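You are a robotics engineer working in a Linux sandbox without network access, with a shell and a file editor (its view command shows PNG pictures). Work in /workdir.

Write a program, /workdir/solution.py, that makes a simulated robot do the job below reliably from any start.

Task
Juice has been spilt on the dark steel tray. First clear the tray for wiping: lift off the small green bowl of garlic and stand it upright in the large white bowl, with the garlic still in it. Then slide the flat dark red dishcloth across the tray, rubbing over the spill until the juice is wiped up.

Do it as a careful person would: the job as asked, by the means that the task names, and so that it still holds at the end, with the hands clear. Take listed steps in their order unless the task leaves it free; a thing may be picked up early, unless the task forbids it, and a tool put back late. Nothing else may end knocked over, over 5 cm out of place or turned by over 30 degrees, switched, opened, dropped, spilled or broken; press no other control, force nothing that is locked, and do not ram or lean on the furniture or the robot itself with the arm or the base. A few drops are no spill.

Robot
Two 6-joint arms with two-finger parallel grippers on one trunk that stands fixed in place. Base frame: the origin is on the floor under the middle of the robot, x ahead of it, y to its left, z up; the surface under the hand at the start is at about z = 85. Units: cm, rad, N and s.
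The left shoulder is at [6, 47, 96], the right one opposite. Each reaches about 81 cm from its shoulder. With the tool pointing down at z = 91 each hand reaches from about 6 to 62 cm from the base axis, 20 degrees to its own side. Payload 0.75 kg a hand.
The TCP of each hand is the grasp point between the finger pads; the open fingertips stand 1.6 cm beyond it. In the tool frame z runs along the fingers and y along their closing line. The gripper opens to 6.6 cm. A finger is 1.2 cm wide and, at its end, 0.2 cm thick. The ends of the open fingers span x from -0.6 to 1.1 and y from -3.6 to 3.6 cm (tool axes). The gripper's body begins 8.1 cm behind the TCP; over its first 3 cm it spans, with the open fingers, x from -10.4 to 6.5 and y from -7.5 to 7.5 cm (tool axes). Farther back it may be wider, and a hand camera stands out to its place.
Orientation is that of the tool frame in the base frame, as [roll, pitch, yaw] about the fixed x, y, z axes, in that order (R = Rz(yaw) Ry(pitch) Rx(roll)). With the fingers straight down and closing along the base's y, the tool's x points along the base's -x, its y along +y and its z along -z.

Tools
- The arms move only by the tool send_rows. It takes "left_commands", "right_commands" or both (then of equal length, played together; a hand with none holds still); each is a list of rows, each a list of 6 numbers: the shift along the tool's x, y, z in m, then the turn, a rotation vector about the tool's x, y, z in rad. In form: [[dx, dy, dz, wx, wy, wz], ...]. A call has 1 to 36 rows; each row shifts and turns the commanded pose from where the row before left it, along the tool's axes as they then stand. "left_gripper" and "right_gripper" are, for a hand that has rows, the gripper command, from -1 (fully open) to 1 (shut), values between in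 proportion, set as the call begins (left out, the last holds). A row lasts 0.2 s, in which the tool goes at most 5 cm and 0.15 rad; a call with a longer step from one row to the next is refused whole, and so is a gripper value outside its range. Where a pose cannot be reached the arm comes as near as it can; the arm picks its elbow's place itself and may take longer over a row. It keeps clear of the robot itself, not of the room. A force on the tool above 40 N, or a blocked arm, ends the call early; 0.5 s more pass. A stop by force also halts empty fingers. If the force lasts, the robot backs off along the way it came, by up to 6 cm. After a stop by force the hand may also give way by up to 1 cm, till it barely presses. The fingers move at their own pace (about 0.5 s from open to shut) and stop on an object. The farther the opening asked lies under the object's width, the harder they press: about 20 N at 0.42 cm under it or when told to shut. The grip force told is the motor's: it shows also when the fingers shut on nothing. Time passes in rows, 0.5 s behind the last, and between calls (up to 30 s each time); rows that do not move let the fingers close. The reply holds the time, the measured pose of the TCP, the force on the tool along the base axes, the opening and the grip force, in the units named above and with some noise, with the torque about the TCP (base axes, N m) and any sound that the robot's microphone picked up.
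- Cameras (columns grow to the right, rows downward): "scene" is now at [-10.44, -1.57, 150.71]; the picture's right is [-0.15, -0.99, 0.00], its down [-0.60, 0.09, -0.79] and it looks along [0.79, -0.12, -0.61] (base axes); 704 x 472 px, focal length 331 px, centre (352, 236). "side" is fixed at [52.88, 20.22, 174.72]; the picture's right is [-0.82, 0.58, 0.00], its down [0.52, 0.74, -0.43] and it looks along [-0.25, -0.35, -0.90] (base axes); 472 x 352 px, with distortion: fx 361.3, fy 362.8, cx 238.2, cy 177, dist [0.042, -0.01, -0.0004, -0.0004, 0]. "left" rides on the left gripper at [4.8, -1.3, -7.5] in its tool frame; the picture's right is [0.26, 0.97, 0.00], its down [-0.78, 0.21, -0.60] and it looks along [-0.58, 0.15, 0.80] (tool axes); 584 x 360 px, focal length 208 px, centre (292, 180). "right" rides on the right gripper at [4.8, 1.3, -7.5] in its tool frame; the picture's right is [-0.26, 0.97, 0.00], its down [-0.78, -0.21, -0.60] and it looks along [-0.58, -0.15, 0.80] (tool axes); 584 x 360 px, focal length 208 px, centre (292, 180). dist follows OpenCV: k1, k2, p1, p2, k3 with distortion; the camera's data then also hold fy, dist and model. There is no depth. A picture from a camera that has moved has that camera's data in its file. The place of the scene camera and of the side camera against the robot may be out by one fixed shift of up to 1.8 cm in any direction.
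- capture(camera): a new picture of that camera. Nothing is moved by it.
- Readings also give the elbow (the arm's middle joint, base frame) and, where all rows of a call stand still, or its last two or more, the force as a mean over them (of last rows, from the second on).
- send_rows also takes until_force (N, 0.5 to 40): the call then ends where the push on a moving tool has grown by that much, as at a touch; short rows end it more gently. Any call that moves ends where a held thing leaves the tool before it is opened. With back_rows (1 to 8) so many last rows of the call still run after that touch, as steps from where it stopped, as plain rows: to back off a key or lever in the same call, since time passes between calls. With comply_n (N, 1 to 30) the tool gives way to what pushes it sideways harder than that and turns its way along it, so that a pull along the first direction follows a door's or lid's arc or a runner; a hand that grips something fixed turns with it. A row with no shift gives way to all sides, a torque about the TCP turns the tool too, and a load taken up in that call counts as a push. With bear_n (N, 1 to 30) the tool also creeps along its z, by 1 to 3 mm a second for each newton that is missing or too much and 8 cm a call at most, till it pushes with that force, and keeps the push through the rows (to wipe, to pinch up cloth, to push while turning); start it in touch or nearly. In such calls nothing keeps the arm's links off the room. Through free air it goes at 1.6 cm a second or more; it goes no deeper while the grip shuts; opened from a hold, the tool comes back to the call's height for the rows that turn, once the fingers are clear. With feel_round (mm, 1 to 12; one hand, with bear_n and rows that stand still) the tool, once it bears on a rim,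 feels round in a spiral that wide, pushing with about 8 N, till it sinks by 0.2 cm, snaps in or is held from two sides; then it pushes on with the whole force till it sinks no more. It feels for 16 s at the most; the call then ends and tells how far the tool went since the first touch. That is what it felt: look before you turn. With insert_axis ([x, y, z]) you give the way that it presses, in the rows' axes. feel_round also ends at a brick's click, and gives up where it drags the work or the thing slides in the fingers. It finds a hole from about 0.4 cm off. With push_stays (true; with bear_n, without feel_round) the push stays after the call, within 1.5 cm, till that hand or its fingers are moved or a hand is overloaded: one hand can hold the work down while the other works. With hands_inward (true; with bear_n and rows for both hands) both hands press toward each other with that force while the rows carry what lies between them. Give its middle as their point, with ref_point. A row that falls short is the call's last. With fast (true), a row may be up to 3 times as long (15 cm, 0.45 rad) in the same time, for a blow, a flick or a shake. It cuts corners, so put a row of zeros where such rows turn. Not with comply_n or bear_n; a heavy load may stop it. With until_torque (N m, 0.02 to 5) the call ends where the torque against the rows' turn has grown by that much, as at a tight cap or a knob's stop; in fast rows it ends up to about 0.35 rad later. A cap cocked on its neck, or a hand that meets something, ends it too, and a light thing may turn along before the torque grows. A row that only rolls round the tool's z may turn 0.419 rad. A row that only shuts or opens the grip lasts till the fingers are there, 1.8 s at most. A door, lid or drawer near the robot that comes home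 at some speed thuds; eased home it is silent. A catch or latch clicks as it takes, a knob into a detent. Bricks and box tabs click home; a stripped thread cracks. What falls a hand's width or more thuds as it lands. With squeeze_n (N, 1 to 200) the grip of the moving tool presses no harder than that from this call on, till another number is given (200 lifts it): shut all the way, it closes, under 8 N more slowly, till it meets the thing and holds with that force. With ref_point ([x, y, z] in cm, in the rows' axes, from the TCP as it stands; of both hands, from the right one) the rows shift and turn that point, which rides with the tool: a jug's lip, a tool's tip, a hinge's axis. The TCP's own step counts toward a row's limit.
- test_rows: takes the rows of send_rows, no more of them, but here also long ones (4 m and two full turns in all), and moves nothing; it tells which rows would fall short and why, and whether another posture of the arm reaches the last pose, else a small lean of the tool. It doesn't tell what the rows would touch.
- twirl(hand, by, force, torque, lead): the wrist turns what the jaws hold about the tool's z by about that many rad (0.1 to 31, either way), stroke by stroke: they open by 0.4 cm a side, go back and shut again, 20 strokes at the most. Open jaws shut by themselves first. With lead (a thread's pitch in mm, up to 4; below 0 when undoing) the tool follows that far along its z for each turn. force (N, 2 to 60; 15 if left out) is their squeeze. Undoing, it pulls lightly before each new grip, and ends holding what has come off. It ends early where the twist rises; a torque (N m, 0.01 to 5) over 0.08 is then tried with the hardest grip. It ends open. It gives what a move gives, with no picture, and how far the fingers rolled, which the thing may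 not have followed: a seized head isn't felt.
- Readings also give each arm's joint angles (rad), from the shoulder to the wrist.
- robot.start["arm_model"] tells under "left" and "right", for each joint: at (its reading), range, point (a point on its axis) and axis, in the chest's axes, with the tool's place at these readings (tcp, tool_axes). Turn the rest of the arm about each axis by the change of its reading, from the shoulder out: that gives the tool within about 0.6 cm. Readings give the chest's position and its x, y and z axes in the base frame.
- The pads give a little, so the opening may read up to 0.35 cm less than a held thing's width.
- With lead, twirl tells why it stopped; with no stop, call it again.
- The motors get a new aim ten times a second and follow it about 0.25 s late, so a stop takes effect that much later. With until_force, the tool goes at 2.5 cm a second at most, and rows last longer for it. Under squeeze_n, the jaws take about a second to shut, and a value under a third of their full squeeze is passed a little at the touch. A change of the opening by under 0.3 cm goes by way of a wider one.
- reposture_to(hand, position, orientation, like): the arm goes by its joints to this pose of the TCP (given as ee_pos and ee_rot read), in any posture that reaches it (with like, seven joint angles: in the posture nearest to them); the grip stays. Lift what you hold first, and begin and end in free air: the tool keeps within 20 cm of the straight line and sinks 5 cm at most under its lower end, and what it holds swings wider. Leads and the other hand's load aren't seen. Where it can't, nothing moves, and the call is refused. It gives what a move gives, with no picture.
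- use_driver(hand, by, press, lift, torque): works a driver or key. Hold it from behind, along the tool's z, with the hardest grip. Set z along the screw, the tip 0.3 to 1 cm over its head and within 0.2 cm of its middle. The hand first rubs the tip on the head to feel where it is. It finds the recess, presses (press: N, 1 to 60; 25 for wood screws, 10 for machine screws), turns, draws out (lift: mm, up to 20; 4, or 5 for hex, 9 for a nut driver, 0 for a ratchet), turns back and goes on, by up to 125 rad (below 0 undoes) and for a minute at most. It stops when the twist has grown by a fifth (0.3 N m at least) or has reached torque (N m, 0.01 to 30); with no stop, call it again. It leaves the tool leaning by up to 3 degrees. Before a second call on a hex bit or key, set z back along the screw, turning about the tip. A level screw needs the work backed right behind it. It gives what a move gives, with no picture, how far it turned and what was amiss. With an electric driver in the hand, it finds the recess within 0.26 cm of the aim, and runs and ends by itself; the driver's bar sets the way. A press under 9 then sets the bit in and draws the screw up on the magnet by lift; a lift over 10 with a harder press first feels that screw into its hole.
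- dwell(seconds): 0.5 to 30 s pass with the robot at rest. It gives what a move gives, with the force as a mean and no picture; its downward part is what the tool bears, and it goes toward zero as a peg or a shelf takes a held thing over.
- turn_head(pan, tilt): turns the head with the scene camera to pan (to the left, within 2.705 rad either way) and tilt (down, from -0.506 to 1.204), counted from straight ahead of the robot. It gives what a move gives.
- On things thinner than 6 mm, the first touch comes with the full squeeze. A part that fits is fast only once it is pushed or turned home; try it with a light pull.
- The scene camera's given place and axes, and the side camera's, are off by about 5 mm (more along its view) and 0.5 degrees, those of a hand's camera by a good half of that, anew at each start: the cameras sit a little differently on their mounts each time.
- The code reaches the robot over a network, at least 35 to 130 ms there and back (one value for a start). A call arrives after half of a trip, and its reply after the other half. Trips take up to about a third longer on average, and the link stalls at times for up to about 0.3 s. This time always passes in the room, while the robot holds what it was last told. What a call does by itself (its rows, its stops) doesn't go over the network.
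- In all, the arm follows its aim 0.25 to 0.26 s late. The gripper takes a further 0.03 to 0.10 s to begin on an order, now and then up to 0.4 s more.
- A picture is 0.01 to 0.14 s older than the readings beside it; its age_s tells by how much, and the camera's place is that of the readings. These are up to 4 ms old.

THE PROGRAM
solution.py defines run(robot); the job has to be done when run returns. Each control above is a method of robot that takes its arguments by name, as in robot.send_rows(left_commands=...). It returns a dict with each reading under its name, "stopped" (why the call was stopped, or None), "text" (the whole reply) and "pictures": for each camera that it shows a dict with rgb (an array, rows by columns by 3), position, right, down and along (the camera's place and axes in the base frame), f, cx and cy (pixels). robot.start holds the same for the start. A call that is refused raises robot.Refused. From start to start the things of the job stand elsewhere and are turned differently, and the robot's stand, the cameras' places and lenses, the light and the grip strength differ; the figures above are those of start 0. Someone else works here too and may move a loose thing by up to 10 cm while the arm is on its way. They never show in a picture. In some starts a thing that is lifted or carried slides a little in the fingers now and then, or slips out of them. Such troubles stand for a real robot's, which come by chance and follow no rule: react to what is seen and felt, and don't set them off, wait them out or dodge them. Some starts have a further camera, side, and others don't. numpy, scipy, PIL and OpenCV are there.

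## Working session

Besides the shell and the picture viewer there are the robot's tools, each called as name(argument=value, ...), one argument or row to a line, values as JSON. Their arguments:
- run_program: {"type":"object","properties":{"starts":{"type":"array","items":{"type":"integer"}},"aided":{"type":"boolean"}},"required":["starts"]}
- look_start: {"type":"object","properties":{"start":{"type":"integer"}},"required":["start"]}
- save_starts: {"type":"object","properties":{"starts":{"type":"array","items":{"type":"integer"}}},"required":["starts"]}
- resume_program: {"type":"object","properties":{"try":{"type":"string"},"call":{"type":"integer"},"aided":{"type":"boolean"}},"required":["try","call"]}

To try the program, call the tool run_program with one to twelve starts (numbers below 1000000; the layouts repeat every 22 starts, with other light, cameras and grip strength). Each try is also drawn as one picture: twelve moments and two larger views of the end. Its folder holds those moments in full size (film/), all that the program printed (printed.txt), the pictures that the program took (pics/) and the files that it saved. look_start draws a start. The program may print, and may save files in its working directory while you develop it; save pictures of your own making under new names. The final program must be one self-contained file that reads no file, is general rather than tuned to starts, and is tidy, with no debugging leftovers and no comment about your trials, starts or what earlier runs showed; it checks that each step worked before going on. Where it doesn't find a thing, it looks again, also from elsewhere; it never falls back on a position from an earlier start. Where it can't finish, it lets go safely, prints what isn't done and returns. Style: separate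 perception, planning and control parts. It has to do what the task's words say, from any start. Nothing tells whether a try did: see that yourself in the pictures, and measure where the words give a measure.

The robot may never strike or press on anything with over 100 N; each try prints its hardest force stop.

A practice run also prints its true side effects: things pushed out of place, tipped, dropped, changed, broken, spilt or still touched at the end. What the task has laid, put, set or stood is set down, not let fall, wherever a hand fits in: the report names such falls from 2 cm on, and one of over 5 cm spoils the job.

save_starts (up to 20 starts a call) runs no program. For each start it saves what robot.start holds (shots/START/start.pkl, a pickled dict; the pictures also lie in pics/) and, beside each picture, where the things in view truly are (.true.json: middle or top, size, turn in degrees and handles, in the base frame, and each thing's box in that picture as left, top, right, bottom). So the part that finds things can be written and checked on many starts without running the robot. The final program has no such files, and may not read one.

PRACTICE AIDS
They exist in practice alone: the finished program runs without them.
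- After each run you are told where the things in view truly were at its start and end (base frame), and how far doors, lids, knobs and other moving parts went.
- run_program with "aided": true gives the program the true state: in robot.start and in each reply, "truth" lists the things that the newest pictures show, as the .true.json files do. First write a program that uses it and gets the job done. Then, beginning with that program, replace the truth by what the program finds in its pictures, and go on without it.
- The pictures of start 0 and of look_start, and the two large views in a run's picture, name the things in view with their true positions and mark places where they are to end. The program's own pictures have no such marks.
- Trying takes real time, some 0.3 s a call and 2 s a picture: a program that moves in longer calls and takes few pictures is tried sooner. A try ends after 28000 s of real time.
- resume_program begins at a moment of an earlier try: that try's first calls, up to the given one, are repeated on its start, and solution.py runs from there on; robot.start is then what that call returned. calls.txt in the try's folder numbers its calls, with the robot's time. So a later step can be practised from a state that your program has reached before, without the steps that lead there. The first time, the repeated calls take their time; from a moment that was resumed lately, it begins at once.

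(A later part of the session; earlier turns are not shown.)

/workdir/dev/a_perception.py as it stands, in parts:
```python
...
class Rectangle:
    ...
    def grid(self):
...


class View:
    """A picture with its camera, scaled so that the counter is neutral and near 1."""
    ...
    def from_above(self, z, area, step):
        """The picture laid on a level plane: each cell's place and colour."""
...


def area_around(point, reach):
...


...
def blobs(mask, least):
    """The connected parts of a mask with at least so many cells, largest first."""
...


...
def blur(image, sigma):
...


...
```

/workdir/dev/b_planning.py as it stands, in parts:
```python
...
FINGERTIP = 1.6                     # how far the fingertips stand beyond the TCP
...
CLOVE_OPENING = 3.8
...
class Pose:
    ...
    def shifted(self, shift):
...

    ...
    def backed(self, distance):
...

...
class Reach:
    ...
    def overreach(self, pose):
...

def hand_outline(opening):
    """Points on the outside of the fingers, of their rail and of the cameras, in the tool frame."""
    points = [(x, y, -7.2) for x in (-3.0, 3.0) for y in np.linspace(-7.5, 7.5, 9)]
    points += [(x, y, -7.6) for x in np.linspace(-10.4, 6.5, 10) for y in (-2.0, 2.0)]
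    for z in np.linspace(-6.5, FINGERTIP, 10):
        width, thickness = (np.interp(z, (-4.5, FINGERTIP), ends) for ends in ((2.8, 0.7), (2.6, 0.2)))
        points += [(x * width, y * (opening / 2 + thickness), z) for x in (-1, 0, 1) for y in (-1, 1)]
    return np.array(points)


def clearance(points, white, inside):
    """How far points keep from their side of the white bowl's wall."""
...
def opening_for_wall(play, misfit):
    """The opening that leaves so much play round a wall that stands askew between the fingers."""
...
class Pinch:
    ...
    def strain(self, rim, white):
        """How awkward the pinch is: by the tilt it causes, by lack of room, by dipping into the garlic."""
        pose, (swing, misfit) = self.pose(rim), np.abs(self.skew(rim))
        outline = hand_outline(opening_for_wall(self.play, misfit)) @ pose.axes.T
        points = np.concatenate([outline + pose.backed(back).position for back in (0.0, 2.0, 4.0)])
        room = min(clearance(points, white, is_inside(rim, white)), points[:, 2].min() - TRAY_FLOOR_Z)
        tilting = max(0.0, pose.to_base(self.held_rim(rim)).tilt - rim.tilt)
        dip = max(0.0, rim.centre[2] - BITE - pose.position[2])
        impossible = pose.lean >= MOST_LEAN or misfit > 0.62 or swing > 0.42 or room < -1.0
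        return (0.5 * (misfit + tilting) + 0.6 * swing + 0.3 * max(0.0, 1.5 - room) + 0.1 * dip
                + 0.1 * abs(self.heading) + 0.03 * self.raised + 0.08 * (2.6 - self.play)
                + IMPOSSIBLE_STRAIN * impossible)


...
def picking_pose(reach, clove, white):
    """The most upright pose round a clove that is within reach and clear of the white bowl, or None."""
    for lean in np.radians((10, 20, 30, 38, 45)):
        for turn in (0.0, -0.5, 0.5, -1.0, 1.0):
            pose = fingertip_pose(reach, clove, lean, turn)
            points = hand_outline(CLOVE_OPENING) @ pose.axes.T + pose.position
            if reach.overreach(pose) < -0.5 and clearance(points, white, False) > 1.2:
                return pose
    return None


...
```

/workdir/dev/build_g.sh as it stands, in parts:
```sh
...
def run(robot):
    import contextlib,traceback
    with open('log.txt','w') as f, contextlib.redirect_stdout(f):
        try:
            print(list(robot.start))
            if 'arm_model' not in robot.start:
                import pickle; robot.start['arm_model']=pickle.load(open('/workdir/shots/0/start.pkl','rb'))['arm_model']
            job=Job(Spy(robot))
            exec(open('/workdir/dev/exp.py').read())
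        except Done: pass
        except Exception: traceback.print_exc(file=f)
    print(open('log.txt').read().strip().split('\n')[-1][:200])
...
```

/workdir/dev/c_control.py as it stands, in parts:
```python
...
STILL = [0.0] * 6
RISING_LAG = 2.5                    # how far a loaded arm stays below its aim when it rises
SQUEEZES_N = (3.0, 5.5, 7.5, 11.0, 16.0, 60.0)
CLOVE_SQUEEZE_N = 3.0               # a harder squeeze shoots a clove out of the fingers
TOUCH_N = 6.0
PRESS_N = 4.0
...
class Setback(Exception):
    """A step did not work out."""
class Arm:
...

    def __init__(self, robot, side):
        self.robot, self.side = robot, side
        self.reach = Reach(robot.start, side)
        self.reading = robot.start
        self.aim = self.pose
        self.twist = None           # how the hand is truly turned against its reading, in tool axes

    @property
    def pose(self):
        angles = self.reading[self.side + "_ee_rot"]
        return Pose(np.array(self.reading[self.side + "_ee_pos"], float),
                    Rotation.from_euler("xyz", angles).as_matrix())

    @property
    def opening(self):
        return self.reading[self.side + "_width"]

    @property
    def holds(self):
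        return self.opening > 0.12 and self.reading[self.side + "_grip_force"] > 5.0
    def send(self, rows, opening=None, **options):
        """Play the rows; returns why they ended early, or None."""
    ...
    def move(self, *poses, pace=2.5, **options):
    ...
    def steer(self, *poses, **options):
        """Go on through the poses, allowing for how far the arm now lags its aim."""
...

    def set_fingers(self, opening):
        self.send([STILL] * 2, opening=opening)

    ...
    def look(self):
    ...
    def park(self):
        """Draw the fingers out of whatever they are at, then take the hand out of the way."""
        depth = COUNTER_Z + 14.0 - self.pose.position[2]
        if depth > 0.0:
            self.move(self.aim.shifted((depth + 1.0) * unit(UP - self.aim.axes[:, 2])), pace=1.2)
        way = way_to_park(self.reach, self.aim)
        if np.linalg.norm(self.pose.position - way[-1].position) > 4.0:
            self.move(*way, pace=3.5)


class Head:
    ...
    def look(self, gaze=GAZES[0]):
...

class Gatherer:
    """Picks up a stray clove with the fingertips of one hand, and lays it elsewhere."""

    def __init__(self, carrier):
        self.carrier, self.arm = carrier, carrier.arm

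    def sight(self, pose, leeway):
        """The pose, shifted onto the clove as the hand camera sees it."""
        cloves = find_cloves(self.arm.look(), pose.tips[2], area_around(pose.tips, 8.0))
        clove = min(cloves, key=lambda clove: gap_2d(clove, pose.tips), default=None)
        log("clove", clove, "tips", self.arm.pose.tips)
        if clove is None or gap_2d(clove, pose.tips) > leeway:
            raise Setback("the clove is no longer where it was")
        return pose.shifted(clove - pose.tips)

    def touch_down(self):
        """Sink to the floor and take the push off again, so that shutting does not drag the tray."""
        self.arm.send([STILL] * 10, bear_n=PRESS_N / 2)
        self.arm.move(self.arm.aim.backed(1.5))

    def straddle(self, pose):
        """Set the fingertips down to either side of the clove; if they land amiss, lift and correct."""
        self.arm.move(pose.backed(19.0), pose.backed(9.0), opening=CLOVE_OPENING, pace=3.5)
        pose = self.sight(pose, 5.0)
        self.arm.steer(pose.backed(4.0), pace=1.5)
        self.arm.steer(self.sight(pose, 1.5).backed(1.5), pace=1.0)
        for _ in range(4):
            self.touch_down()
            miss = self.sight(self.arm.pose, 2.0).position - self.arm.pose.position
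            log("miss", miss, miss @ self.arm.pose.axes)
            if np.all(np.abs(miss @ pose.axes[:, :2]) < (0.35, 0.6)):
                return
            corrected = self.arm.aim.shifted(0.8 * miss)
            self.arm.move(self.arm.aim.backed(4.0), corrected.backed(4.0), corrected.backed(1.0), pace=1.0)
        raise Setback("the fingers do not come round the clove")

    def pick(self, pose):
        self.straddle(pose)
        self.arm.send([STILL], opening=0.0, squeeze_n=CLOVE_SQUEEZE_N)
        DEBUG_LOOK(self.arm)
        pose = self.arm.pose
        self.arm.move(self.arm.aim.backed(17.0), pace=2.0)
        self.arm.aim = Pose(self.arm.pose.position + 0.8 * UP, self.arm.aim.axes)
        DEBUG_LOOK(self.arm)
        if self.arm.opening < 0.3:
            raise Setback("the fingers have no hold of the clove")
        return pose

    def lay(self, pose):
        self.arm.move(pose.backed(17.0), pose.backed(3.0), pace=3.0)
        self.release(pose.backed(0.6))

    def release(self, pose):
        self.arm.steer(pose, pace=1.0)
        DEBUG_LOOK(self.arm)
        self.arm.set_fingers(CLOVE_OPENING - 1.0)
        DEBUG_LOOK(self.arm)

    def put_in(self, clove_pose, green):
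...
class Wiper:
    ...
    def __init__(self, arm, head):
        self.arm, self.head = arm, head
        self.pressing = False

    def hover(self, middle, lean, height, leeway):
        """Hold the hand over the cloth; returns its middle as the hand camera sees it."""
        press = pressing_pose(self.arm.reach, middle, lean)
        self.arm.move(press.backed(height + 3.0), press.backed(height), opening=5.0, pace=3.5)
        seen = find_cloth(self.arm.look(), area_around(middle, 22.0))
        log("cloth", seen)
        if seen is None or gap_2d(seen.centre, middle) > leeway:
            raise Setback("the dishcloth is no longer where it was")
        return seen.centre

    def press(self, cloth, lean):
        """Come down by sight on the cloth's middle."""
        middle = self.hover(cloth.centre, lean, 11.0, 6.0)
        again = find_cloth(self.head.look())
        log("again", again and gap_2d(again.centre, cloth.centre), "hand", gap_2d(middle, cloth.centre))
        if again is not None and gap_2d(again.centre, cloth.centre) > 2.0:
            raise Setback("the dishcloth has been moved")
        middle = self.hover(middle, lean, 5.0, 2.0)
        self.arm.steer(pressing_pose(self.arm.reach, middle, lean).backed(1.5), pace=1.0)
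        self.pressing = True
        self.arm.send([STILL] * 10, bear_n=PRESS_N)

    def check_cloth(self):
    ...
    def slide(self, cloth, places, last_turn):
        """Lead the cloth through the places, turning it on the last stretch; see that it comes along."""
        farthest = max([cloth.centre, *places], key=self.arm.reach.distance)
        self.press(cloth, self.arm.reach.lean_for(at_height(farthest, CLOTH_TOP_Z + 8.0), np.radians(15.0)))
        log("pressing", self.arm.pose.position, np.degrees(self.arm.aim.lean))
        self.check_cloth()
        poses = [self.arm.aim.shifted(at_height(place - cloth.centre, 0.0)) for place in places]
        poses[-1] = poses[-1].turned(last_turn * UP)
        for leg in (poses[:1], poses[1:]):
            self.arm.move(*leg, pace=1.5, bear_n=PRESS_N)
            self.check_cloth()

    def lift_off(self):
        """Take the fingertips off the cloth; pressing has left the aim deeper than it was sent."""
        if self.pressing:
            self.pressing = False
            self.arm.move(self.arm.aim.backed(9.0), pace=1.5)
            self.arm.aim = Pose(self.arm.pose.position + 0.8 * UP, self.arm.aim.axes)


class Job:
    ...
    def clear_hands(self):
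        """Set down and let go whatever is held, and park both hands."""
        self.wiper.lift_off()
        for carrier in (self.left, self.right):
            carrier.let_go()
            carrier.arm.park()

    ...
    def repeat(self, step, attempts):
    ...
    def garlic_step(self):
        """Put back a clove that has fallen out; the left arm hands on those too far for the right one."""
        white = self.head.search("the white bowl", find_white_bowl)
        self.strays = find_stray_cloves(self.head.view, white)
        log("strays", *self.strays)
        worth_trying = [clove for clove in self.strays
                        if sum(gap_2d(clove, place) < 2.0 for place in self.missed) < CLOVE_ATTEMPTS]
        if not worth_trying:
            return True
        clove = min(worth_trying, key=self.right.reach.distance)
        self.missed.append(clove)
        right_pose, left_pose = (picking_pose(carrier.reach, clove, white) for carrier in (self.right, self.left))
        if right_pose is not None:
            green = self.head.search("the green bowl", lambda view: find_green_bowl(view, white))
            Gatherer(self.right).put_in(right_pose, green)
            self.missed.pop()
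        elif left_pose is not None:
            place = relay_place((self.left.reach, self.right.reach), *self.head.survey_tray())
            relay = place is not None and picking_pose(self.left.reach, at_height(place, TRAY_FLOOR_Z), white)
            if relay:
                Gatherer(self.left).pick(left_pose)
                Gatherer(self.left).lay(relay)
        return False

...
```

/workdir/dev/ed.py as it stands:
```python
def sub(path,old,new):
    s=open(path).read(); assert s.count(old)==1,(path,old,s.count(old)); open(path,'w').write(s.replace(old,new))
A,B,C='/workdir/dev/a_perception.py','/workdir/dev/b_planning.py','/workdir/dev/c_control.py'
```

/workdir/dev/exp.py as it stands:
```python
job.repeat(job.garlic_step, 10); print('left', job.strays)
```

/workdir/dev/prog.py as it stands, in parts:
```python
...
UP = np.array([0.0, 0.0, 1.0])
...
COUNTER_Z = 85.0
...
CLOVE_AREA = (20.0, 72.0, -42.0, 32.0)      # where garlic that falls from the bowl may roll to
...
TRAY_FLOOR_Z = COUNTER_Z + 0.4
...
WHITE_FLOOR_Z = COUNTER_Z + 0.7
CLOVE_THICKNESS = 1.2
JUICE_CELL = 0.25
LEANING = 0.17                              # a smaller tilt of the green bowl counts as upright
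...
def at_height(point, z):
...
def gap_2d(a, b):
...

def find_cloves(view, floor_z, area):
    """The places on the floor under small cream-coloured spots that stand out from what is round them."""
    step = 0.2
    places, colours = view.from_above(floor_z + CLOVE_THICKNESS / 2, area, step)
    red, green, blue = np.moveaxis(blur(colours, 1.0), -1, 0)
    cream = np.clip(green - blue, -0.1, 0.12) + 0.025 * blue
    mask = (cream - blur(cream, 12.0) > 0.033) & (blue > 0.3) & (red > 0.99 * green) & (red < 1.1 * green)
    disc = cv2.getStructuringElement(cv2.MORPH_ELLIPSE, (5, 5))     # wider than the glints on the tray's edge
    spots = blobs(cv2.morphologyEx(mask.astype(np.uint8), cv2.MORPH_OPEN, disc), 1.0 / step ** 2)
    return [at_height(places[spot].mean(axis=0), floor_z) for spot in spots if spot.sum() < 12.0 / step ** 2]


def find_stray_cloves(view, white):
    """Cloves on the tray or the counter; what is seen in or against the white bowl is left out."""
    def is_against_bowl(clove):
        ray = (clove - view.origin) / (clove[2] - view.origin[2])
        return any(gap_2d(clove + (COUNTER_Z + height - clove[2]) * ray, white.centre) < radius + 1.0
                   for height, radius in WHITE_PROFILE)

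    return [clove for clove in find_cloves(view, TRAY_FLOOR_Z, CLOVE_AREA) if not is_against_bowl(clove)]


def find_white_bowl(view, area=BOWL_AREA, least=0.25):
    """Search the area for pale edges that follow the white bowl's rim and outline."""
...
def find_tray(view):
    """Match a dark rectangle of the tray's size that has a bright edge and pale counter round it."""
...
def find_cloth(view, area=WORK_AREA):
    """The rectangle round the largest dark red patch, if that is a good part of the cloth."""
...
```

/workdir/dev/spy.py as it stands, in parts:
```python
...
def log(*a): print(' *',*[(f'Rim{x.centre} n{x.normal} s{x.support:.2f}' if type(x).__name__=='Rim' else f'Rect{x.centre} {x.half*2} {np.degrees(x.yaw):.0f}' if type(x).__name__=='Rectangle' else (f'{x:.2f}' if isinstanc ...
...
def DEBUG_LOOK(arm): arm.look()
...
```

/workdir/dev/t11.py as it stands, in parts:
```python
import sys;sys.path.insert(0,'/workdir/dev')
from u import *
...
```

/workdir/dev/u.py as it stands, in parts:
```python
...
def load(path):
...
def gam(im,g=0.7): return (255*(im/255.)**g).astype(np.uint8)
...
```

View /workdir/viz/a.png

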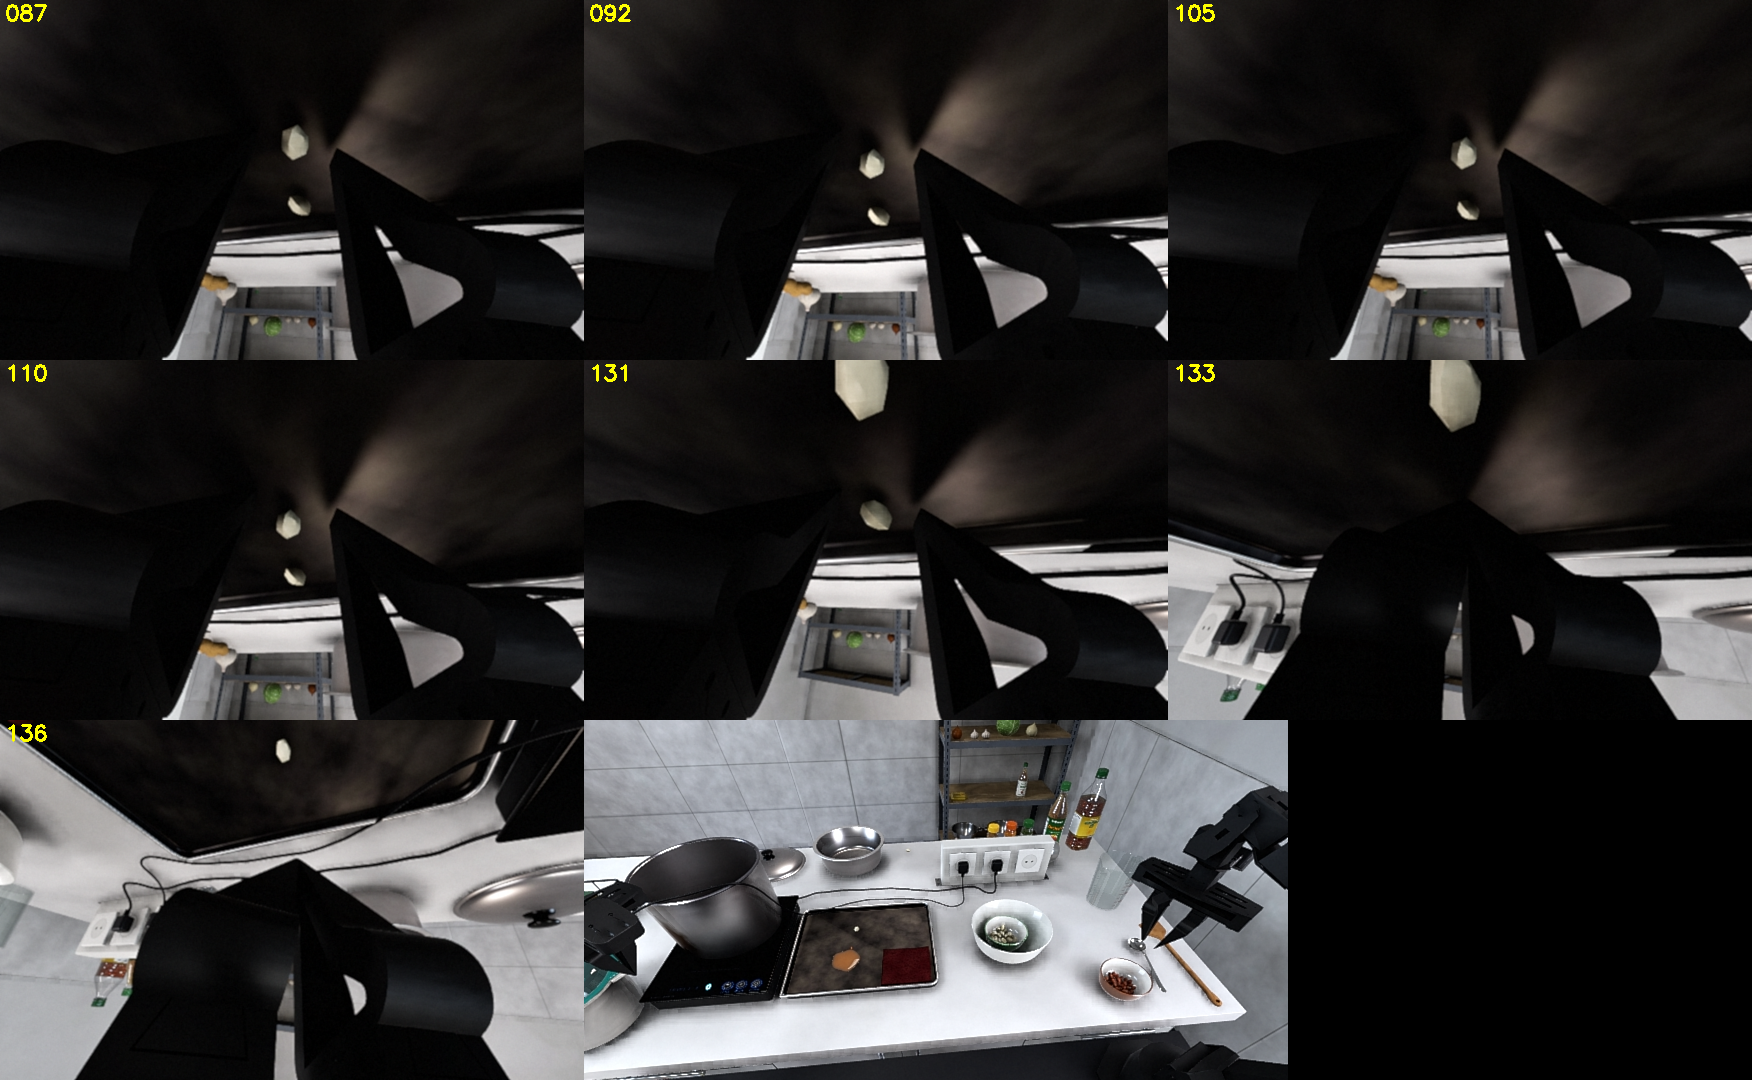

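```bash
cd /workdir && python3 - <<'E'
import sys;sys.path.insert(0,'/workdir/dev')
from u import *
from a_perception import *
np.set_printoptions(precision=2,suppress=True,linewidth=200)
ims=[]
L=[('030_start1021/pics/092_left',(56.6,16.2)),('030_start1021/pics/131_left',(62.2,14.4)),('030_start1021/pics/079_left',(58,15)),('026_start1021/pics/113_right',(52.5,.5)),('026_start1021/pics/107_right',(52.5,.5)),('017_start6/pics/080_right',(61,-22))]
for f,c in L:
    v=View(load(f'/workdir/runs/{f}.png'))
    P,C=v.from_above(86.2,area_around(c,7),0.1)
    r,g,b=np.moveaxis(blur(C,1.0),-1,0)
    cream=(g-b)/(g+0.15)
    m=(cream>0.05)&(g>0.15)&(r<1.1*g)&(r>0.97*g)
    ims+=[cv2.resize(x,None,fx=2,fy=2,interpolation=0) for x in (gam(np.clip(C*200,0,255)),np.repeat(np.clip(cream*1200,0,255).astype(np.uint8)[...,None],3,2),np.repeat((m*255).astype(np.uint8)[...,None],3,2))]
    for s in blobs(m,30): print(f,P[s].mean(0),s.sum()*.01,C[s].mean(0),np.percentile(g[s],10),cream[s].mean())
grid(ims,6,'/workdir/viz/a.png')
E
```

```text
030_start1021/pics/092_left [54.32 21.73 86.2 ] 5.66 [0.52 0.47 0.41] 0.24158968 0.09040894
030_start1021/pics/092_left [62.61 14.53 86.2 ] 3.47 [0.95 0.96 0.84] 0.24004976 0.11916393
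030_start1021/pics/092_left [57.92 20.47 86.2 ] 3.0100000000000002 [0.58 0.53 0.49] 0.4134197 0.064290054
030_start1021/pics/092_left [57.32 15.88 86.2 ] 2.34 [1.05 1.06 0.94] 0.31614894 0.10061092
030_start1021/pics/092_left [59.17 13.44 86.2 ] 1.71 [0.2  0.19 0.16] 0.16475944 0.081791356
030_start1021/pics/092_left [60.63 22.1  86.2 ] 0.49 [0.53 0.49 0.43] 0.3367514 0.09326573
030_start1021/pics/092_left [61.42 17.45 86.2 ] 0.3 [0.37 0.34 0.31] 0.27150986 0.062448118
030_start1021/pics/131_left [62.76 14.3  86.2 ] 3.81 [0.6  0.59 0.5 ] 0.25244173 0.11350776
030_start1021/pics/131_left [57.04 15.71 86.2 ] 1.93 [0.84 0.83 0.74] 0.26208884 0.08754058
030_start1021/pics/079_left [62.42 14.37 86.2 ] 3.59 [0.77 0.75 0.66] 0.3020091 0.10021876
030_start1021/pics/079_left [56.81 15.81 86.2 ] 2.68 [0.86 0.84 0.77] 0.28168198 0.07733849
026_start1021/pics/113_right [52.57  0.53 86.2 ] 3.0300000000000002 [0.82 0.79 0.68] 0.27808285 0.10914263
026_start1021/pics/107_right [52.91  0.2  86.2 ] 2.99 [0.87 0.86 0.77] 0.291751 0.0870475
017_start6/pics/080_right [ 61.39 -18.17  86.2 ] 2.57 [0.74 0.72 0.62] 0.48499423 0.10448752
```

View /workdir/viz/a.png

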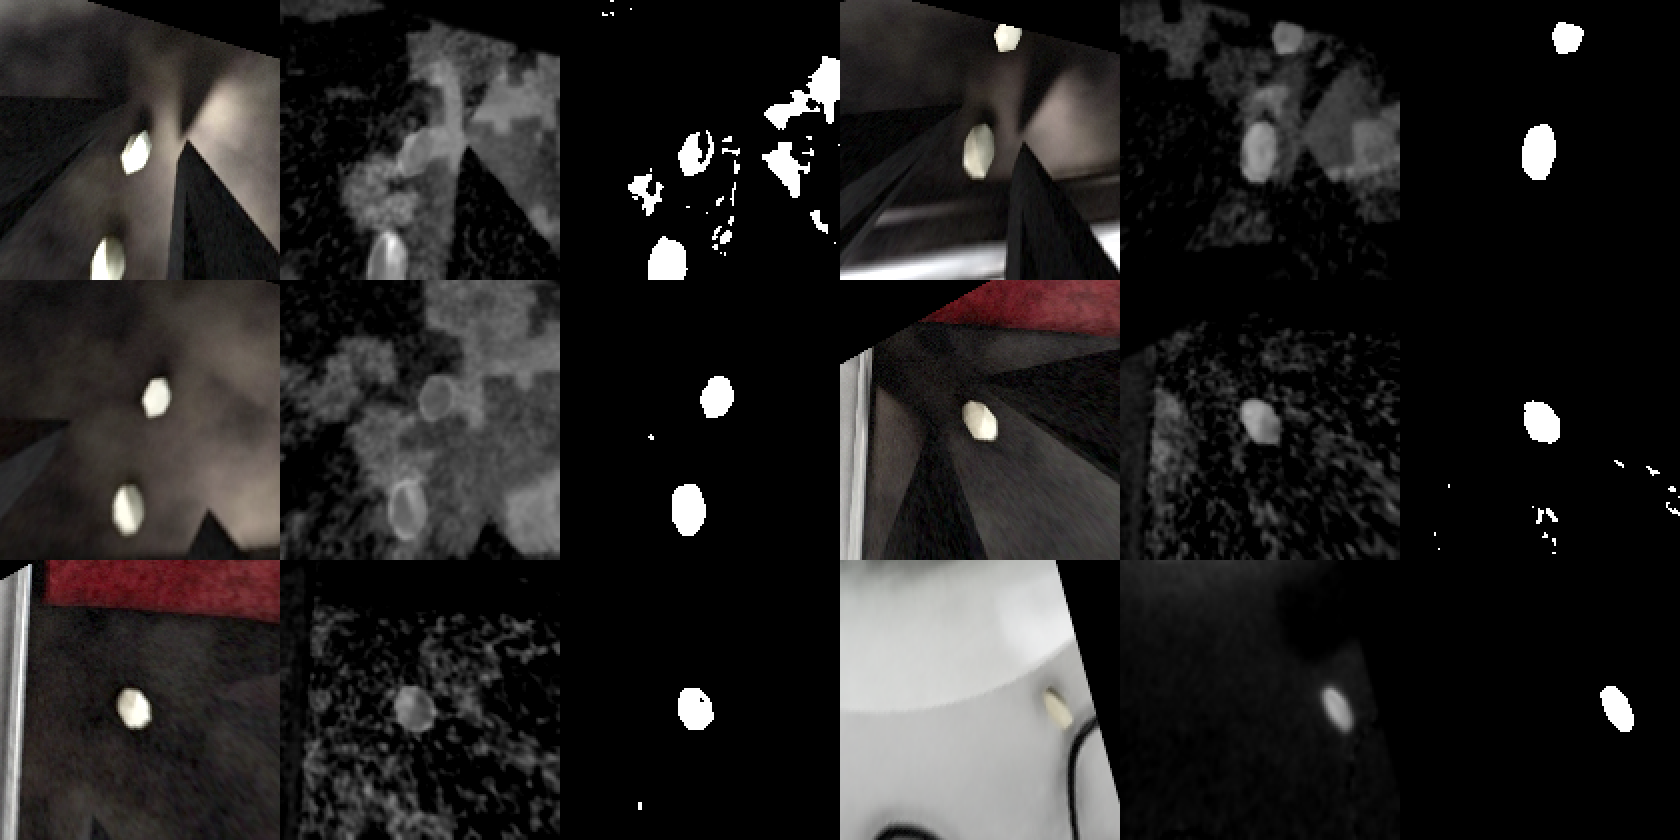

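```bash
cd /workdir && python3 - <<'E'
import sys;sys.path.insert(0,'/workdir/dev')
from ed import *
sub(A,'''def find_cloves(view, floor_z, area):
    """The places on the floor under small cream-coloured spots that stand out from what is round them."""
    step = 0.2
    places, colours = view.from_above(floor_z + CLOVE_THICKNESS / 2, area, step)''','''def find_cloves(view, z, area):
    """The middles of small cream-coloured spots at that height, which stand out from what is round them."""
    step = 0.2
    places, colours = view.from_above(z, area, step)''')
sub(A,'(red > 0.99 * green)','(red > 0.96 * green)')
sub(A,'[at_height(places[spot].mean(axis=0), floor_z) for spot','[places[spot].mean(axis=0) for spot')
sub(A,'find_cloves(view, TRAY_FLOOR_Z, CLOVE_AREA)','find_cloves(view, CLOVE_Z, CLOVE_AREA)')
sub(A,'CLOVE_THICKNESS = 1.2\n','CLOVE_Z = COUNTER_Z + 0.8                   # the middle of one that lies on the counter or the tray\n')
sub(B,'''    @property
    def tips(self):
        return self.position + FINGERTIP * self.axes[:, 2]
''','''    @property
    def nip(self):
        """Where the middle of a clove lies when the fingertips stand on the floor round it."""
        return self.position + self.axes @ (0.1, 0.0, FINGERTIP - 0.35)
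''')
s=open(C).read()
a=s.index('class Gatherer:');b=s.index('    def lay(self, pose):')
s=s[:a]+'''class Gatherer:
    """Picks up a stray clove with the fingertips of one hand, and lays it elsewhere."""

    def __init__(self, carrier):
        self.carrier, self.arm = carrier, carrier.arm

    def miss(self, pose, leeway):
        """How far the hand camera sees the clove lie from where the pose would nip it."""
        cloves = find_cloves(self.arm.look(), pose.nip[2], area_around(pose.nip, 8.0))
        miss = min((clove - pose.nip for clove in cloves), key=np.linalg.norm, default=None)
        log("miss", miss, None if miss is None else miss @ pose.axes)
        if miss is None or np.linalg.norm(miss) > leeway:
            raise Setback("the clove is no longer where it was")
        return miss

    def straddle(self, pose):
        """Set the fingertips down to either side of the clove, and slide them till it is in the middle."""
        self.arm.move(pose.backed(19.0), pose.backed(9.0), opening=CLOVE_OPENING, pace=3.5)
        for leeway, back in ((5.0, 4.0), (1.5, 1.5)):
            pose = pose.shifted(self.miss(pose, leeway))
            self.arm.steer(pose.backed(back), pace=1.2)
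        self.arm.bear_down(FEELING_N)
        for _ in range(6):
            miss = self.miss(self.arm.pose, 2.0)
            if np.all(np.abs(miss @ pose.axes[:, :2]) < (0.25, 0.6)):
                return
            self.arm.move(self.arm.aim.shifted(0.8 * miss), pace=0.3, bear_n=FEELING_N)
        raise Setback("the fingers do not come round the clove")

    def pick(self, pose):
        """Take the push off the floor and shut by small steps, or the clove shoots away."""
        self.straddle(pose)
        self.arm.move(self.arm.aim.shifted(1.4 * UP))
        DEBUG_LOOK(self.arm)
        for opening in CLOVE_OPENINGS:
            self.arm.send([STILL], opening=opening, squeeze_n=CLOVE_SQUEEZE_N)
            DEBUG_LOOK(self.arm)
        pose = self.arm.pose
        self.arm.lift_off()
        DEBUG_LOOK(self.arm)
        self.arm.move(pose.backed(17.0))
        if self.arm.opening < CLOVE_OPENINGS[-1] + 0.1:
            raise Setback("the fingers have no hold of the clove")
        return pose

'''+s[b:]
open(C,'w').write(s)
sub(C,'''    def lift_off(self):
        """Take the fingertips off the cloth; pressing has left the aim deeper than it was sent."""
        if self.pressing:
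            self.pressing = False
            self.arm.move(self.arm.aim.backed(9.0), pace=1.5)
            self.arm.aim = Pose(self.arm.pose.position + 0.8 * UP, self.arm.aim.axes)

''','')
s=open(C).read()
s=s.replace('''            self.check_cloth()


class Job''','''            self.check_cloth()


class Job''').replace('''            self.check_cloth()

\nclass Job''','''            self.check_cloth()


class Job''')
open(C,'w').write(s)
sub(C,'''        self.arm, self.head = arm, head
        self.pressing = False
''','''        self.arm, self.head = arm, head
''')
sub(C,'''        self.pressing = True
        self.arm.send([STILL] * 10, bear_n=PRESS_N)
''','''        self.arm.bear_down(PRESS_N)
''')
sub(C,'''        self.wiper.lift_off()
''','')
sub(C,'''        self.twist = None           # how''','''        self.bearing = False
        self.twist = None           # how''')
sub(C,'''    def set_fingers(self, opening):''','''    def bear_down(self, force):
        """Creep along the fingers until they push with that force."""
        self.bearing = True
        self.send([STILL] * 10, bear_n=force)

    def lift_off(self):
        """Take the fingertips off what they bear on; creeping has left the aim deeper than it was sent."""
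        if self.bearing:
            self.bearing = False
            self.move(self.aim.backed(9.0), pace=1.5)
            self.aim = Pose(self.pose.position + 0.8 * UP, self.aim.axes)

    def set_fingers(self, opening):''')
sub(C,'''        depth = COUNTER_Z + 14.0''','''        self.lift_off()
        depth = COUNTER_Z + 14.0''')
sub(C,'''CLOVE_SQUEEZE_N = 3.0               # a harder squeeze shoots a clove out of the fingers
''','''CLOVE_OPENINGS = (2.2, 1.8, 1.45, 1.1, 0.75, 0.4)
CLOVE_SQUEEZE_N = 1.5
FEELING_N = 2.0
''')
sub(C,'at_height(place, TRAY_FLOOR_Z), white)','at_height(place, CLOVE_Z), white)')
E
grep -n -B3 -A3 "^class Job" dev/c_control.py; echo "job.repeat(job.garlic_step, 6); print('left', job.strays)" > dev/exp.py; dev/build_g.sh
```

```text
428-            self.check_cloth()
429-
430-
431:class Job:
432-    """The two steps. Each looks from parked hands, and acts unless it finds its work done."""
433-
434-    def __init__(self, robot):
```

resume_program(
  try="023_start1021",
  call=61,
)

```text
start 1021: the program ran to its end; ended at 286 s after 192 calls; force stops 0; side effects: none; picture: runs/031_start1021/film.png
truly, at the start (base frame, cm): green bowl middle [56.5, 5.1, 88.0], turned -90.0 degrees; mince bowl top [46.5, -26.5, 85.7], turned -29.0 degrees; dark red dishcloth middle [41.7, 1.8, 86.0], its own corners [[35.6, 8.2, 85.7], [35.5, -4.2, 85.7], [36.0, -4.5, 86.3], [35.9, 8.0, 86.3]], 52% lying open; large white bowl middle [46.5, -26.5, 89.3], turned -29.0 degrees; cooker power key middle [35.3, 36.4, 91.0], slid to -0.0 (shut 0.0, open 0.2); cooker more key middle [35.3, 39.7, 91.0], slid to -0.0 (shut 0.0, open 0.2); dark steel tray middle [50.5, 13.1, 85.8], turned -90.0 degrees; chopper cord middle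 [57.8, 22.8, 95.5]; cooker less key middle [35.3, 42.8, 91.0], slid to -0.0 (shut 0.0, open 0.2); brown bowl middle [29.5, -50.5, 87.6], turned -90.0 degrees
truly, at the end (base frame, cm): green bowl middle [47.3, -25.7, 88.3], turned -111.0 degrees; mince bowl top [46.5, -26.5, 85.7], turned -29.0 degrees; dark red dishcloth middle [41.4, 1.8, 86.0], its own corners [[35.5, 8.4, 85.7], [35.1, -4.1, 85.7], [35.6, -4.4, 86.3], [35.7, 8.1, 86.3]], 52% lying open; large white bowl middle [46.5, -26.5, 89.3], turned -29.0 degrees; cooker plug middle [75.2, -29.0, 92.8], turned -90.0 degrees; cooker more key middle [35.3, 39.7, 91.0], slid to -0.0 (shut 0.0, open 0.2); cooker less key middle [35.3, 42.8, 91.0], slid to -0.0 (shut 0.0, open 0.2); cooker power key middle [35.3, 36.4, 91.0], slid to -0.0 (shut 0.0, open 0.2); chopper plug middle [75.2, -18.0, 92.8], turned -90.0 degrees; brown bowl middle [29.5, -50.5, 87.6], turned -90.0 degrees; top right drawer unit drawer middle [48.2, -52.5, 72.1], slid to 0.0 (shut 0.0, open 49.5); soup spoon middle [36.0, -62.0, 85.9], turned -2.0 degrees; teal chopper lid middle [33.1, 73.1, 99.2], turned -66.0 degrees; steel stock pot middle [55.5, 47.4, 100.5], turned -90.0 degrees; dark steel tray middle [50.4, 13.1, 85.8], turned -90.0 degrees; black induction cooker middle [50.7, 47.3, 88.0], turned -90.0 degrees
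truly, parts that move: cooker power key slides from 0 (shut) to 2 (open) mm: -0 at the start, -0 to -0 on the way, -0 at the end; cooker more key slides from 0 (shut) to 2 (open) mm: -0 at the start, -0 to -0 on the way, -0 at the end; cooker less key slides from 0 (shut) to 2 (open) mm: -0 at the start, -0 to -0 on the way, -0 at the end; top right drawer unit drawer slides from 0 (shut) to 495 (open) mm: 0 at the start, 0 to 0 on the way, 0 at the end
<run_path>.Setback: the fingers have no hold of the clove
```

```bash
cd /workdir && cp dev/final_v2.py solution.py; sed -E 's/ t [0-9.]+//; s/ q4.*//; s/F \[[^,]*, [^,]*, ([^]]*)\]/Fz \1/' runs/031_start1021/log.txt | cut -c1-90 | tail -n +2 | grep -v "capture" | head -130;  ls runs/031_start1021/pics | grep png | sed 's/.png//' | tr '\n' ' '
```

```text
 * strays [62.05 13.87 85.8 ] [56.5 15.6 85.8]
3 l 17 [53.43, 17.52, 96.03] Fz 6.9 w 3.8 0.1
 * miss [ 0.64 -0.   -0.  ] [-0.51  0.33  0.19]
5 l 5 [55.01, 16.76, 90.42] Fz -0.4 w 3.8 0.1
 * miss [ 0.2   0.18 -0.  ] [-0.07  0.26  0.03]
7 l 2 [56.66, 16.33, 88.53] Fz 1.0 w 3.8 0.0
8 l 10 [57.26, 15.99, 87.34] Fz 1.5 w 3.8 0.0
 * miss [-0.3   0.11 -0.  ] [ 0.29 -0.06 -0.1 ]
10 l 1 [57.4, 15.9, 87.32] Fz 9.5 w 3.8 0.1
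 * miss [-0.41  0.16 -0.  ] [ 0.41 -0.08 -0.14]
12 l 2 [57.37, 15.93, 87.33] Fz 8.3 w 3.76 0.1
 * miss [-0.42  0.15 -0.  ] [ 0.4  -0.09 -0.15]
14 l 2 [57.12, 16.1, 87.32] Fz 7.5 w 3.8 0.1
 * miss [-0.17  0.07 -0.  ] [ 0.17 -0.03 -0.06]
16 l 1 [56.67, 16.34, 87.31] Fz -2.9 w 3.8 0.0
18 l 1 [56.57, 16.33, 87.34] Fz 1.2 w 2.01 0.0
20 l 1 [56.59, 16.31, 87.35] Fz 0.3 w 1.79 0.0
22 l 1 [56.48, 16.31, 87.34] Fz -0.8 w 1.37 0.1
24 l 1 [56.55, 16.28, 87.37] Fz 0.4 w 1.1 0.3
26 l 1 [56.6, 16.35, 87.4] Fz -1.8 w 0.65 2.6
28 l 1 [56.59, 16.33, 87.41] Fz -1.8 w 0.65 2.2
30 l 7 [54.17, 17.77, 95.14] Fz -1.0 w 0.65 2.3
32 l 4 [52.08, 19.02, 102.36] Fz -9.8 w 0.65 2.4
33 l 10 [50.75, 2.35, 90.34] Fz -0.7 w 0.68 3.2
34 l 4 [51.77, 0.88, 87.81] Fz 0.2 w 0.68 2.8
36 l 2 [51.84, 0.77, 87.82] Fz 1.0 w 2.77 0.1
38 l 11 [49.79, 2.67, 97.14] Fz -8.7 w 2.77 0.0
39 l 16 [21.28, 39.41, 114.06] Fz 6.9 w 2.77 0.1
 * strays [62.02 13.88 85.8 ] [52.03 -0.09 85.8 ]
41 r 21 [47.74, -4.45, 94.95] Fz -1.4 w 3.8 0.1
 * miss [0.77 0.52 0.  ] [-0.79 -0.19  0.46]
43 r 6 [50.84, -1.38, 90.69] Fz -2.3 w 3.8 0.1
 * miss [-0.23  0.27  0.  ] [-0.03  0.35  0.02]
45 r 3 [51.71, -0.55, 88.44] Fz 0.3 w 3.8 0.1
46 r 10 [52.33, 0.09, 87.08] Fz -0.4 w 3.8 0.0
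 * miss [-0.26  0.33 -0.  ] [-0.05  0.41  0.02]
48 r 1 [52.25, 0.04, 87.39] Fz -3.6 w 3.8 0.0
50 r 1 [52.32, 0.14, 87.74] Fz -1.7 w 2.2 0.1
52 r 1 [52.32, 0.15, 87.76] Fz -1.7 w 1.79 0.1
54 r 1 [52.33, 0.16, 87.78] Fz -2.1 w 1.41 0.5
56 r 1 [52.33, 0.17, 87.78] Fz 0.7 w 1.18 0.3
58 r 1 [52.32, 0.19, 87.79] Fz 0.3 w 0.76 1.4
60 r 1 [52.32, 0.2, 87.84] Fz 0.8 w 0.76 1.5
62 r 6 [49.34, -2.76, 94.43] Fz 0.0 w 0.42 0.0
64 r 4 [46.62, -5.44, 101.83] Fz -3.0 w 0.42 0.1
Looking afresh: the fingers have no hold of the clove.
65 r 20 [20.84, -39.66, 114.25] Fz 8.3 w 0.42 0.2
 * strays [62.01 13.88 85.8 ] [55.7  1.2 85.8]
67 r 22 [50.61, -3.69, 95.22] Fz -1.7 w 3.8 0.0
 * miss [0.51 0.75 0.  ] [-0.7   0.19  0.55]
69 r 6 [54.04, -0.44, 89.85] Fz -1.7 w 3.8 0.2
 * miss [-0.12  0.31  0.  ] [-0.1   0.3   0.08]
71 r 2 [54.65, 0.84, 88.32] Fz 0.1 w 3.8 0.0
72 r 10 [55.27, 1.46, 87.23] Fz 0.9 w 3.8 0.0
 * miss [-0.01  0.06  0.  ] [-0.02  0.05  0.02]
74 r 1 [55.27, 1.46, 87.71] Fz -2.4 w 3.8 0.0
76 r 1 [55.3, 1.53, 87.95] Fz -2.2 w 2.2 0.0
78 r 1 [55.35, 1.58, 88.01] Fz 1.2 w 1.75 0.0
80 r 1 [55.33, 1.6, 88.01] Fz 1.0 w 1.37 0.1
82 r 1 [55.32, 1.61, 88.01] Fz 1.2 w 1.14 0.6
84 r 1 [55.33, 1.63, 87.97] Fz 2.2 w 0.8 0.9
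86 r 1 [55.31, 1.62, 87.96] Fz 2.6 w 0.8 1.0
88 r 7 [51.44, -2.14, 93.73] Fz -0.8 w 0.8 1.8
90 r 4 [48.2, -5.21, 101.16] Fz 1.5 w 0.8 1.4
91 r 10 [45.07, -26.71, 102.05] Fz 6.0 w 0.8 1.7
 * look Rim[ 47.77 -26.2   90.88] n[-0.01  0.04  1.  ] s0.78 lean 10.00
 * look Rim[ 47.64 -25.79  90.89] n[ 0. -0.  1.] s0.78 lean 10.00
94 r 13 [47.39, -25.92, 90.52] Fz 5.5 w 0.8 1.4
96 r 2 [47.32, -25.96, 90.25] Fz -0.2 w 2.81 0.2
98 r 9 [46.5, -26.35, 98.03] Fz -7.8 w 2.81 0.0
99 r 18 [21.22, -39.54, 114.48] Fz 7.5 w 2.81 0.0
 * strays [61.95 13.87 85.8 ]
101 l 18 [57.21, 16.57, 96.24] Fz -3.0 w 3.76 0.0
 * miss [0.8  0.06 0.  ] [-0.57  0.45  0.33]
103 l 6 [60.01, 15.29, 90.19] Fz 0.4 w 3.76 0.1
 * miss [0.29 0.09 0.  ] [-0.18  0.23  0.1 ]
105 l 3 [61.89, 14.85, 88.62] Fz -1.8 w 3.76 0.0
106 l 10 [62.59, 14.55, 87.39] Fz 2.5 w 3.76 0.0
 * miss [-0.33  0.01 -0.  ] [ 0.25 -0.16 -0.14]
108 l 1 [62.65, 14.51, 87.38] Fz 6.2 w 3.76 0.0
 * miss [-0.33  0.01  0.  ] [ 0.25 -0.16 -0.14]
110 l 1 [62.65, 14.51, 87.36] Fz 8.7 w 3.72 0.0
 * miss [-0.29 -0.03 -0.  ] [ 0.2  -0.18 -0.11]
112 l 1 [62.34, 14.63, 87.39] Fz -2.2 w 3.76 0.0
114 l 1 [62.11, 14.51, 87.34] Fz 0.5 w 2.24 0.0
116 l 1 [62.11, 14.51, 87.34] Fz 0.6 w 1.86 0.0
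118 l 1 [62.1, 14.51, 87.34] Fz 0.2 w 1.48 0.9
120 l 1 [62.1, 14.51, 87.34] Fz 0.0 w 1.1 1.2
122 l 1 [62.1, 14.51, 87.34] Fz -0.3 w 1.1 1.1
124 l 1 [62.1, 14.51, 87.36] Fz -1.1 w 1.1 1.6
126 l 6 [58.73, 16.55, 94.27] Fz -1.6 w 1.1 1.1
128 l 4 [55.16, 18.53, 102.02] Fz -1.8 w 1.1 1.2
129 l 10 [50.38, 2.39, 91.13] Fz -0.9 w 1.1 1.2
130 l 4 [51.98, 0.79, 87.47] Fz 1.2 w 1.1 1.1
132 l 2 [52.12, 0.73, 87.57] Fz 0.5 w 2.81 0.0
134 l 11 [49.91, 2.89, 96.93] Fz -8.6 w 2.81 0.0
135 l 16 [21.09, 39.69, 114.77] Fz 8.0 w 2.81 0.2
 * strays [51.59  0.03 85.8 ]
137 r 22 [47.48, -4.38, 96.33] Fz -1.6 w 3.8 0.0
 * miss [0.7 0.9 0. ] [-0.98  0.12  0.57]
139 r 6 [50.58, -0.99, 90.51] Fz 0.0 w 3.8 0.0
 * miss [-0.1  0.1  0. ] [-0.    0.14  0.  ]
141 r 2 [51.04, -0.04, 88.39] Fz 0.3 w 3.8 0.0
142 r 10 [51.62, 0.66, 87.01] Fz 0.5 w 3.8 0.0
 * miss [0.3  0.01 0.  ] [-0.19 -0.21  0.1 ]
144 r 1 [51.63, 0.67, 87.6] Fz -3.1 w 3.8 0.1
146 r 1 [51.65, 0.78, 88.0] Fz -2.0 w 2.2 0.0
148 r 1 [51.63, 0.82, 88.02] Fz -0.7 w 1.79 0.1
150 r 1 [51.69, 0.78, 87.98] Fz -2.0 w 1.37 0.0
152 r 1 [51.66, 0.8, 88.01] Fz 0.2 w 1.29 3.4
154 r 1 [51.62, 0.83, 88.02] Fz 0.3 w 0.8 0.9
156 r 1 [51.66, 0.83, 88.04] Fz 1.4 w 0.8 0.7
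158 r 6 [48.73, -2.14, 94.31] Fz 0.2 w 0.3 0.1
160 r 4 [45.91, -4.89, 101.83] Fz -8.9 w 0.3 0.1
Looking afresh: the fingers have no hold of the clove.
161 r 20 [21.13, -39.63, 114.67] Fz 7.6 w 0.3 0.1
 * strays [51.21  0.09 85.8 ]
163 r 22 [46.99, -4.1, 96.02] Fz -2.1 w 3.84 0.0
 * miss [ 0.47  0.99 -0.  ] [-0.9   0.35  0.52]
165 r 6 [49.87, -1.03, 90.66] Fz -0.2 w 3.84 0.1
 * miss [-0.08  0.03  0.  ] [ 0.02  0.08 -0.01]
167 r 3 [50.55, -0.07, 88.58] Fz 0.0 w 3.84 0.1
168 r 10 [51.14, 0.55, 87.14] Fz 0.1 w 3.84 0.1
 * miss [ 0.14  0.19 -0.  ] [-0.2   0.04  0.11]
170 r 1 [51.09, 0.55, 87.53] Fz -3.2 w 3.84 0.0
172 r 1 [51.08, 0.55, 87.64] Fz -2.7 w 2.2 0.0
174 r 1 [51.16, 0.69, 87.73] Fz -1.7 w 1.82 0.0
176 r 1 [51.15, 0.69, 87.74] Fz -1.6 w 1.44 0.0
178 r 1 [51.15, 0.7, 87.74] Fz -1.8 w 1.06 0.1
180 r 1 [51.14, 0.7, 87.76] Fz -1.2 w 0.8 1.4
077_scene 079_left 082_left 086_left 088_left 090_left 092_left 094_left 097_left 099_left 101_left 103_left 106_left 108_left 110_left 115_left 117_left 121_scene 123_right 126_right 129_right 131_right 134_right 136_right 138_right 140_right 142_right 144_right 147_right 150_scene 152_right 154_right 158_right 160_right 162_right 164_right 166_right 169_right 171_right 173_right 175_right 179_right 180_right 182_right 184_right 188_scene 190_left 192_left 196_left 198_left 200_left 202_left 204_left 206_left 208_left 210_left 212_left 215_left 217_left 221_left 223_left 227_scene 229_right 231_right 234_right 237_right 239_right 241_right 243_right 245_right 247_right 250_right 252_right 255_scene 257_right 259_right 262_right 264_right 267_right 269_right 271_right 273_right 275_right 277_right 279_right 282_right 285_right 287_right 
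```

```bash
cd /workdir && python3 - <<'E'
import sys;sys.path.insert(0,'/workdir/dev')
from ed import *
sub(C,'''        self.arm.move(self.arm.aim.shifted(1.4 * UP))
        DEBUG_LOOK(self.arm)
        for opening in CLOVE_OPENINGS:
            self.arm.send([STILL], opening=opening, squeeze_n=CLOVE_SQUEEZE_N)
            DEBUG_LOOK(self.arm)
''','''        self.arm.move(self.arm.aim.shifted(np.clip((self.arm.push - 2.0) / STIFFNESS, 0.0, 1.4) * UP))
        for opening in CLOVE_OPENINGS:
            self.arm.send([STILL], opening=opening, squeeze_n=CLOVE_SQUEEZE_N)
''')
sub(C,'''    @property
    def holds(self):''','''    @property
    def push(self):
        return self.reading[self.side + "_force"][2]

    @property
    def holds(self):''')
sub(C,'''self.send([STILL] * 10, bear_n=force)''','''self.send([STILL] * 14, bear_n=force)''')
sub(C,'''SQUEEZES_N =''','''STIFFNESS = 5.0                     # N for each cm that the aim lies under what the hand bears on
SQUEEZES_N =''')
sub(C,'''opening=5.0, pace=3.5)''','''opening=5.0, pace=3.5,
                      squeeze_n=SQUEEZES_N[-1])''')
sub(C,'''        self.arm.steer(pose, pace=1.0)
        DEBUG_LOOK(self.arm)
        self.arm.set_fingers(CLOVE_OPENING - 1.0)
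        DEBUG_LOOK(self.arm)
''','''        self.arm.steer(pose, pace=1.0)
        self.arm.set_fingers(CLOVE_OPENING - 1.0)
''')
sub(B,'''def hand_outline(opening):
    """Points on the outside of the fingers, of their rail and of the cameras, in the tool frame."""''','''def hand_outline(pose, opening):
    """Points on the outside of the fingers, of their rail and of the cameras, as they close in on a pose."""''')
sub(B,'''    return np.array(points)
''','''    return np.concatenate([pose.backed(back).position + points @ pose.axes.T for back in (0.0, 2.0, 4.0)])
''')
sub(B,'''        outline = hand_outline(opening_for_wall(self.play, misfit)) @ pose.axes.T
        points = np.concatenate([outline + pose.backed(back).position for back in (0.0, 2.0, 4.0)])
''','''        points = hand_outline(pose, opening_for_wall(self.play, misfit))
''')
sub(B,'''            points = hand_outline(CLOVE_OPENING) @ pose.axes.T + pose.position
            if reach.overreach(pose) < -0.5 and clearance(points, white, False) > 1.2:''','''            if reach.overreach(pose) < -0.5 and clearance(hand_outline(pose, CLOVE_OPENING), white, False) > 1.5:''')
E
cat > dev/exp.py <<'E'
places=[(40,-12,0.),(56,2,0.),(30,-14,0.),(42,2,0.9),(51,-3.5,0.),(58,-14,0.),(36,-9,0.),(54,-8.5,0.)]
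g=Gatherer(job.right)
for x,y,dz in places:
    job.clear_hands(); job.head.look()
    white=find_white_bowl(job.head.view); cl=find_stray_cloves(job.head.view,white)
    print('SEEN',[tuple(c[:2].round(1).tolist()) for c in cl], find_cloth(job.head.view).centre.round(1), find_tray(job.head.view).centre.round(1))
    if not cl: break
    last=globals().get('last',(46,-9)); c=min(cl,key=lambda c:gap_2d(c,last))
    pose=picking_pose(job.right.reach,c,white); to=picking_pose(job.right.reach,np.array([x,y,CLOVE_Z+dz]),white)
    if pose is None or to is None: print('NOPOSE',pose,to); continue
    try:
        at=g.pick(pose); print('PICKED',c.round(1),'lean',round(np.degrees(pose.lean)),'w',job.right.arm.opening,'z',at.position[2]); g.lay(to); globals()['last']=(x,y)
    except Setback as e: print('FAILED',c.round(1),round(np.degrees(pose.lean)),e)
job.repeat(job.garlic_step, 10); print('left', job.strays)
E
sed -i "s|exec(open('/workdir/dev/exp.py').read())|exec(open('/workdir/dev/exp.py').read(),dict(globals(),job=job))|" dev/build_g.sh; dev/build_g.sh
```

```text
(no output)
```

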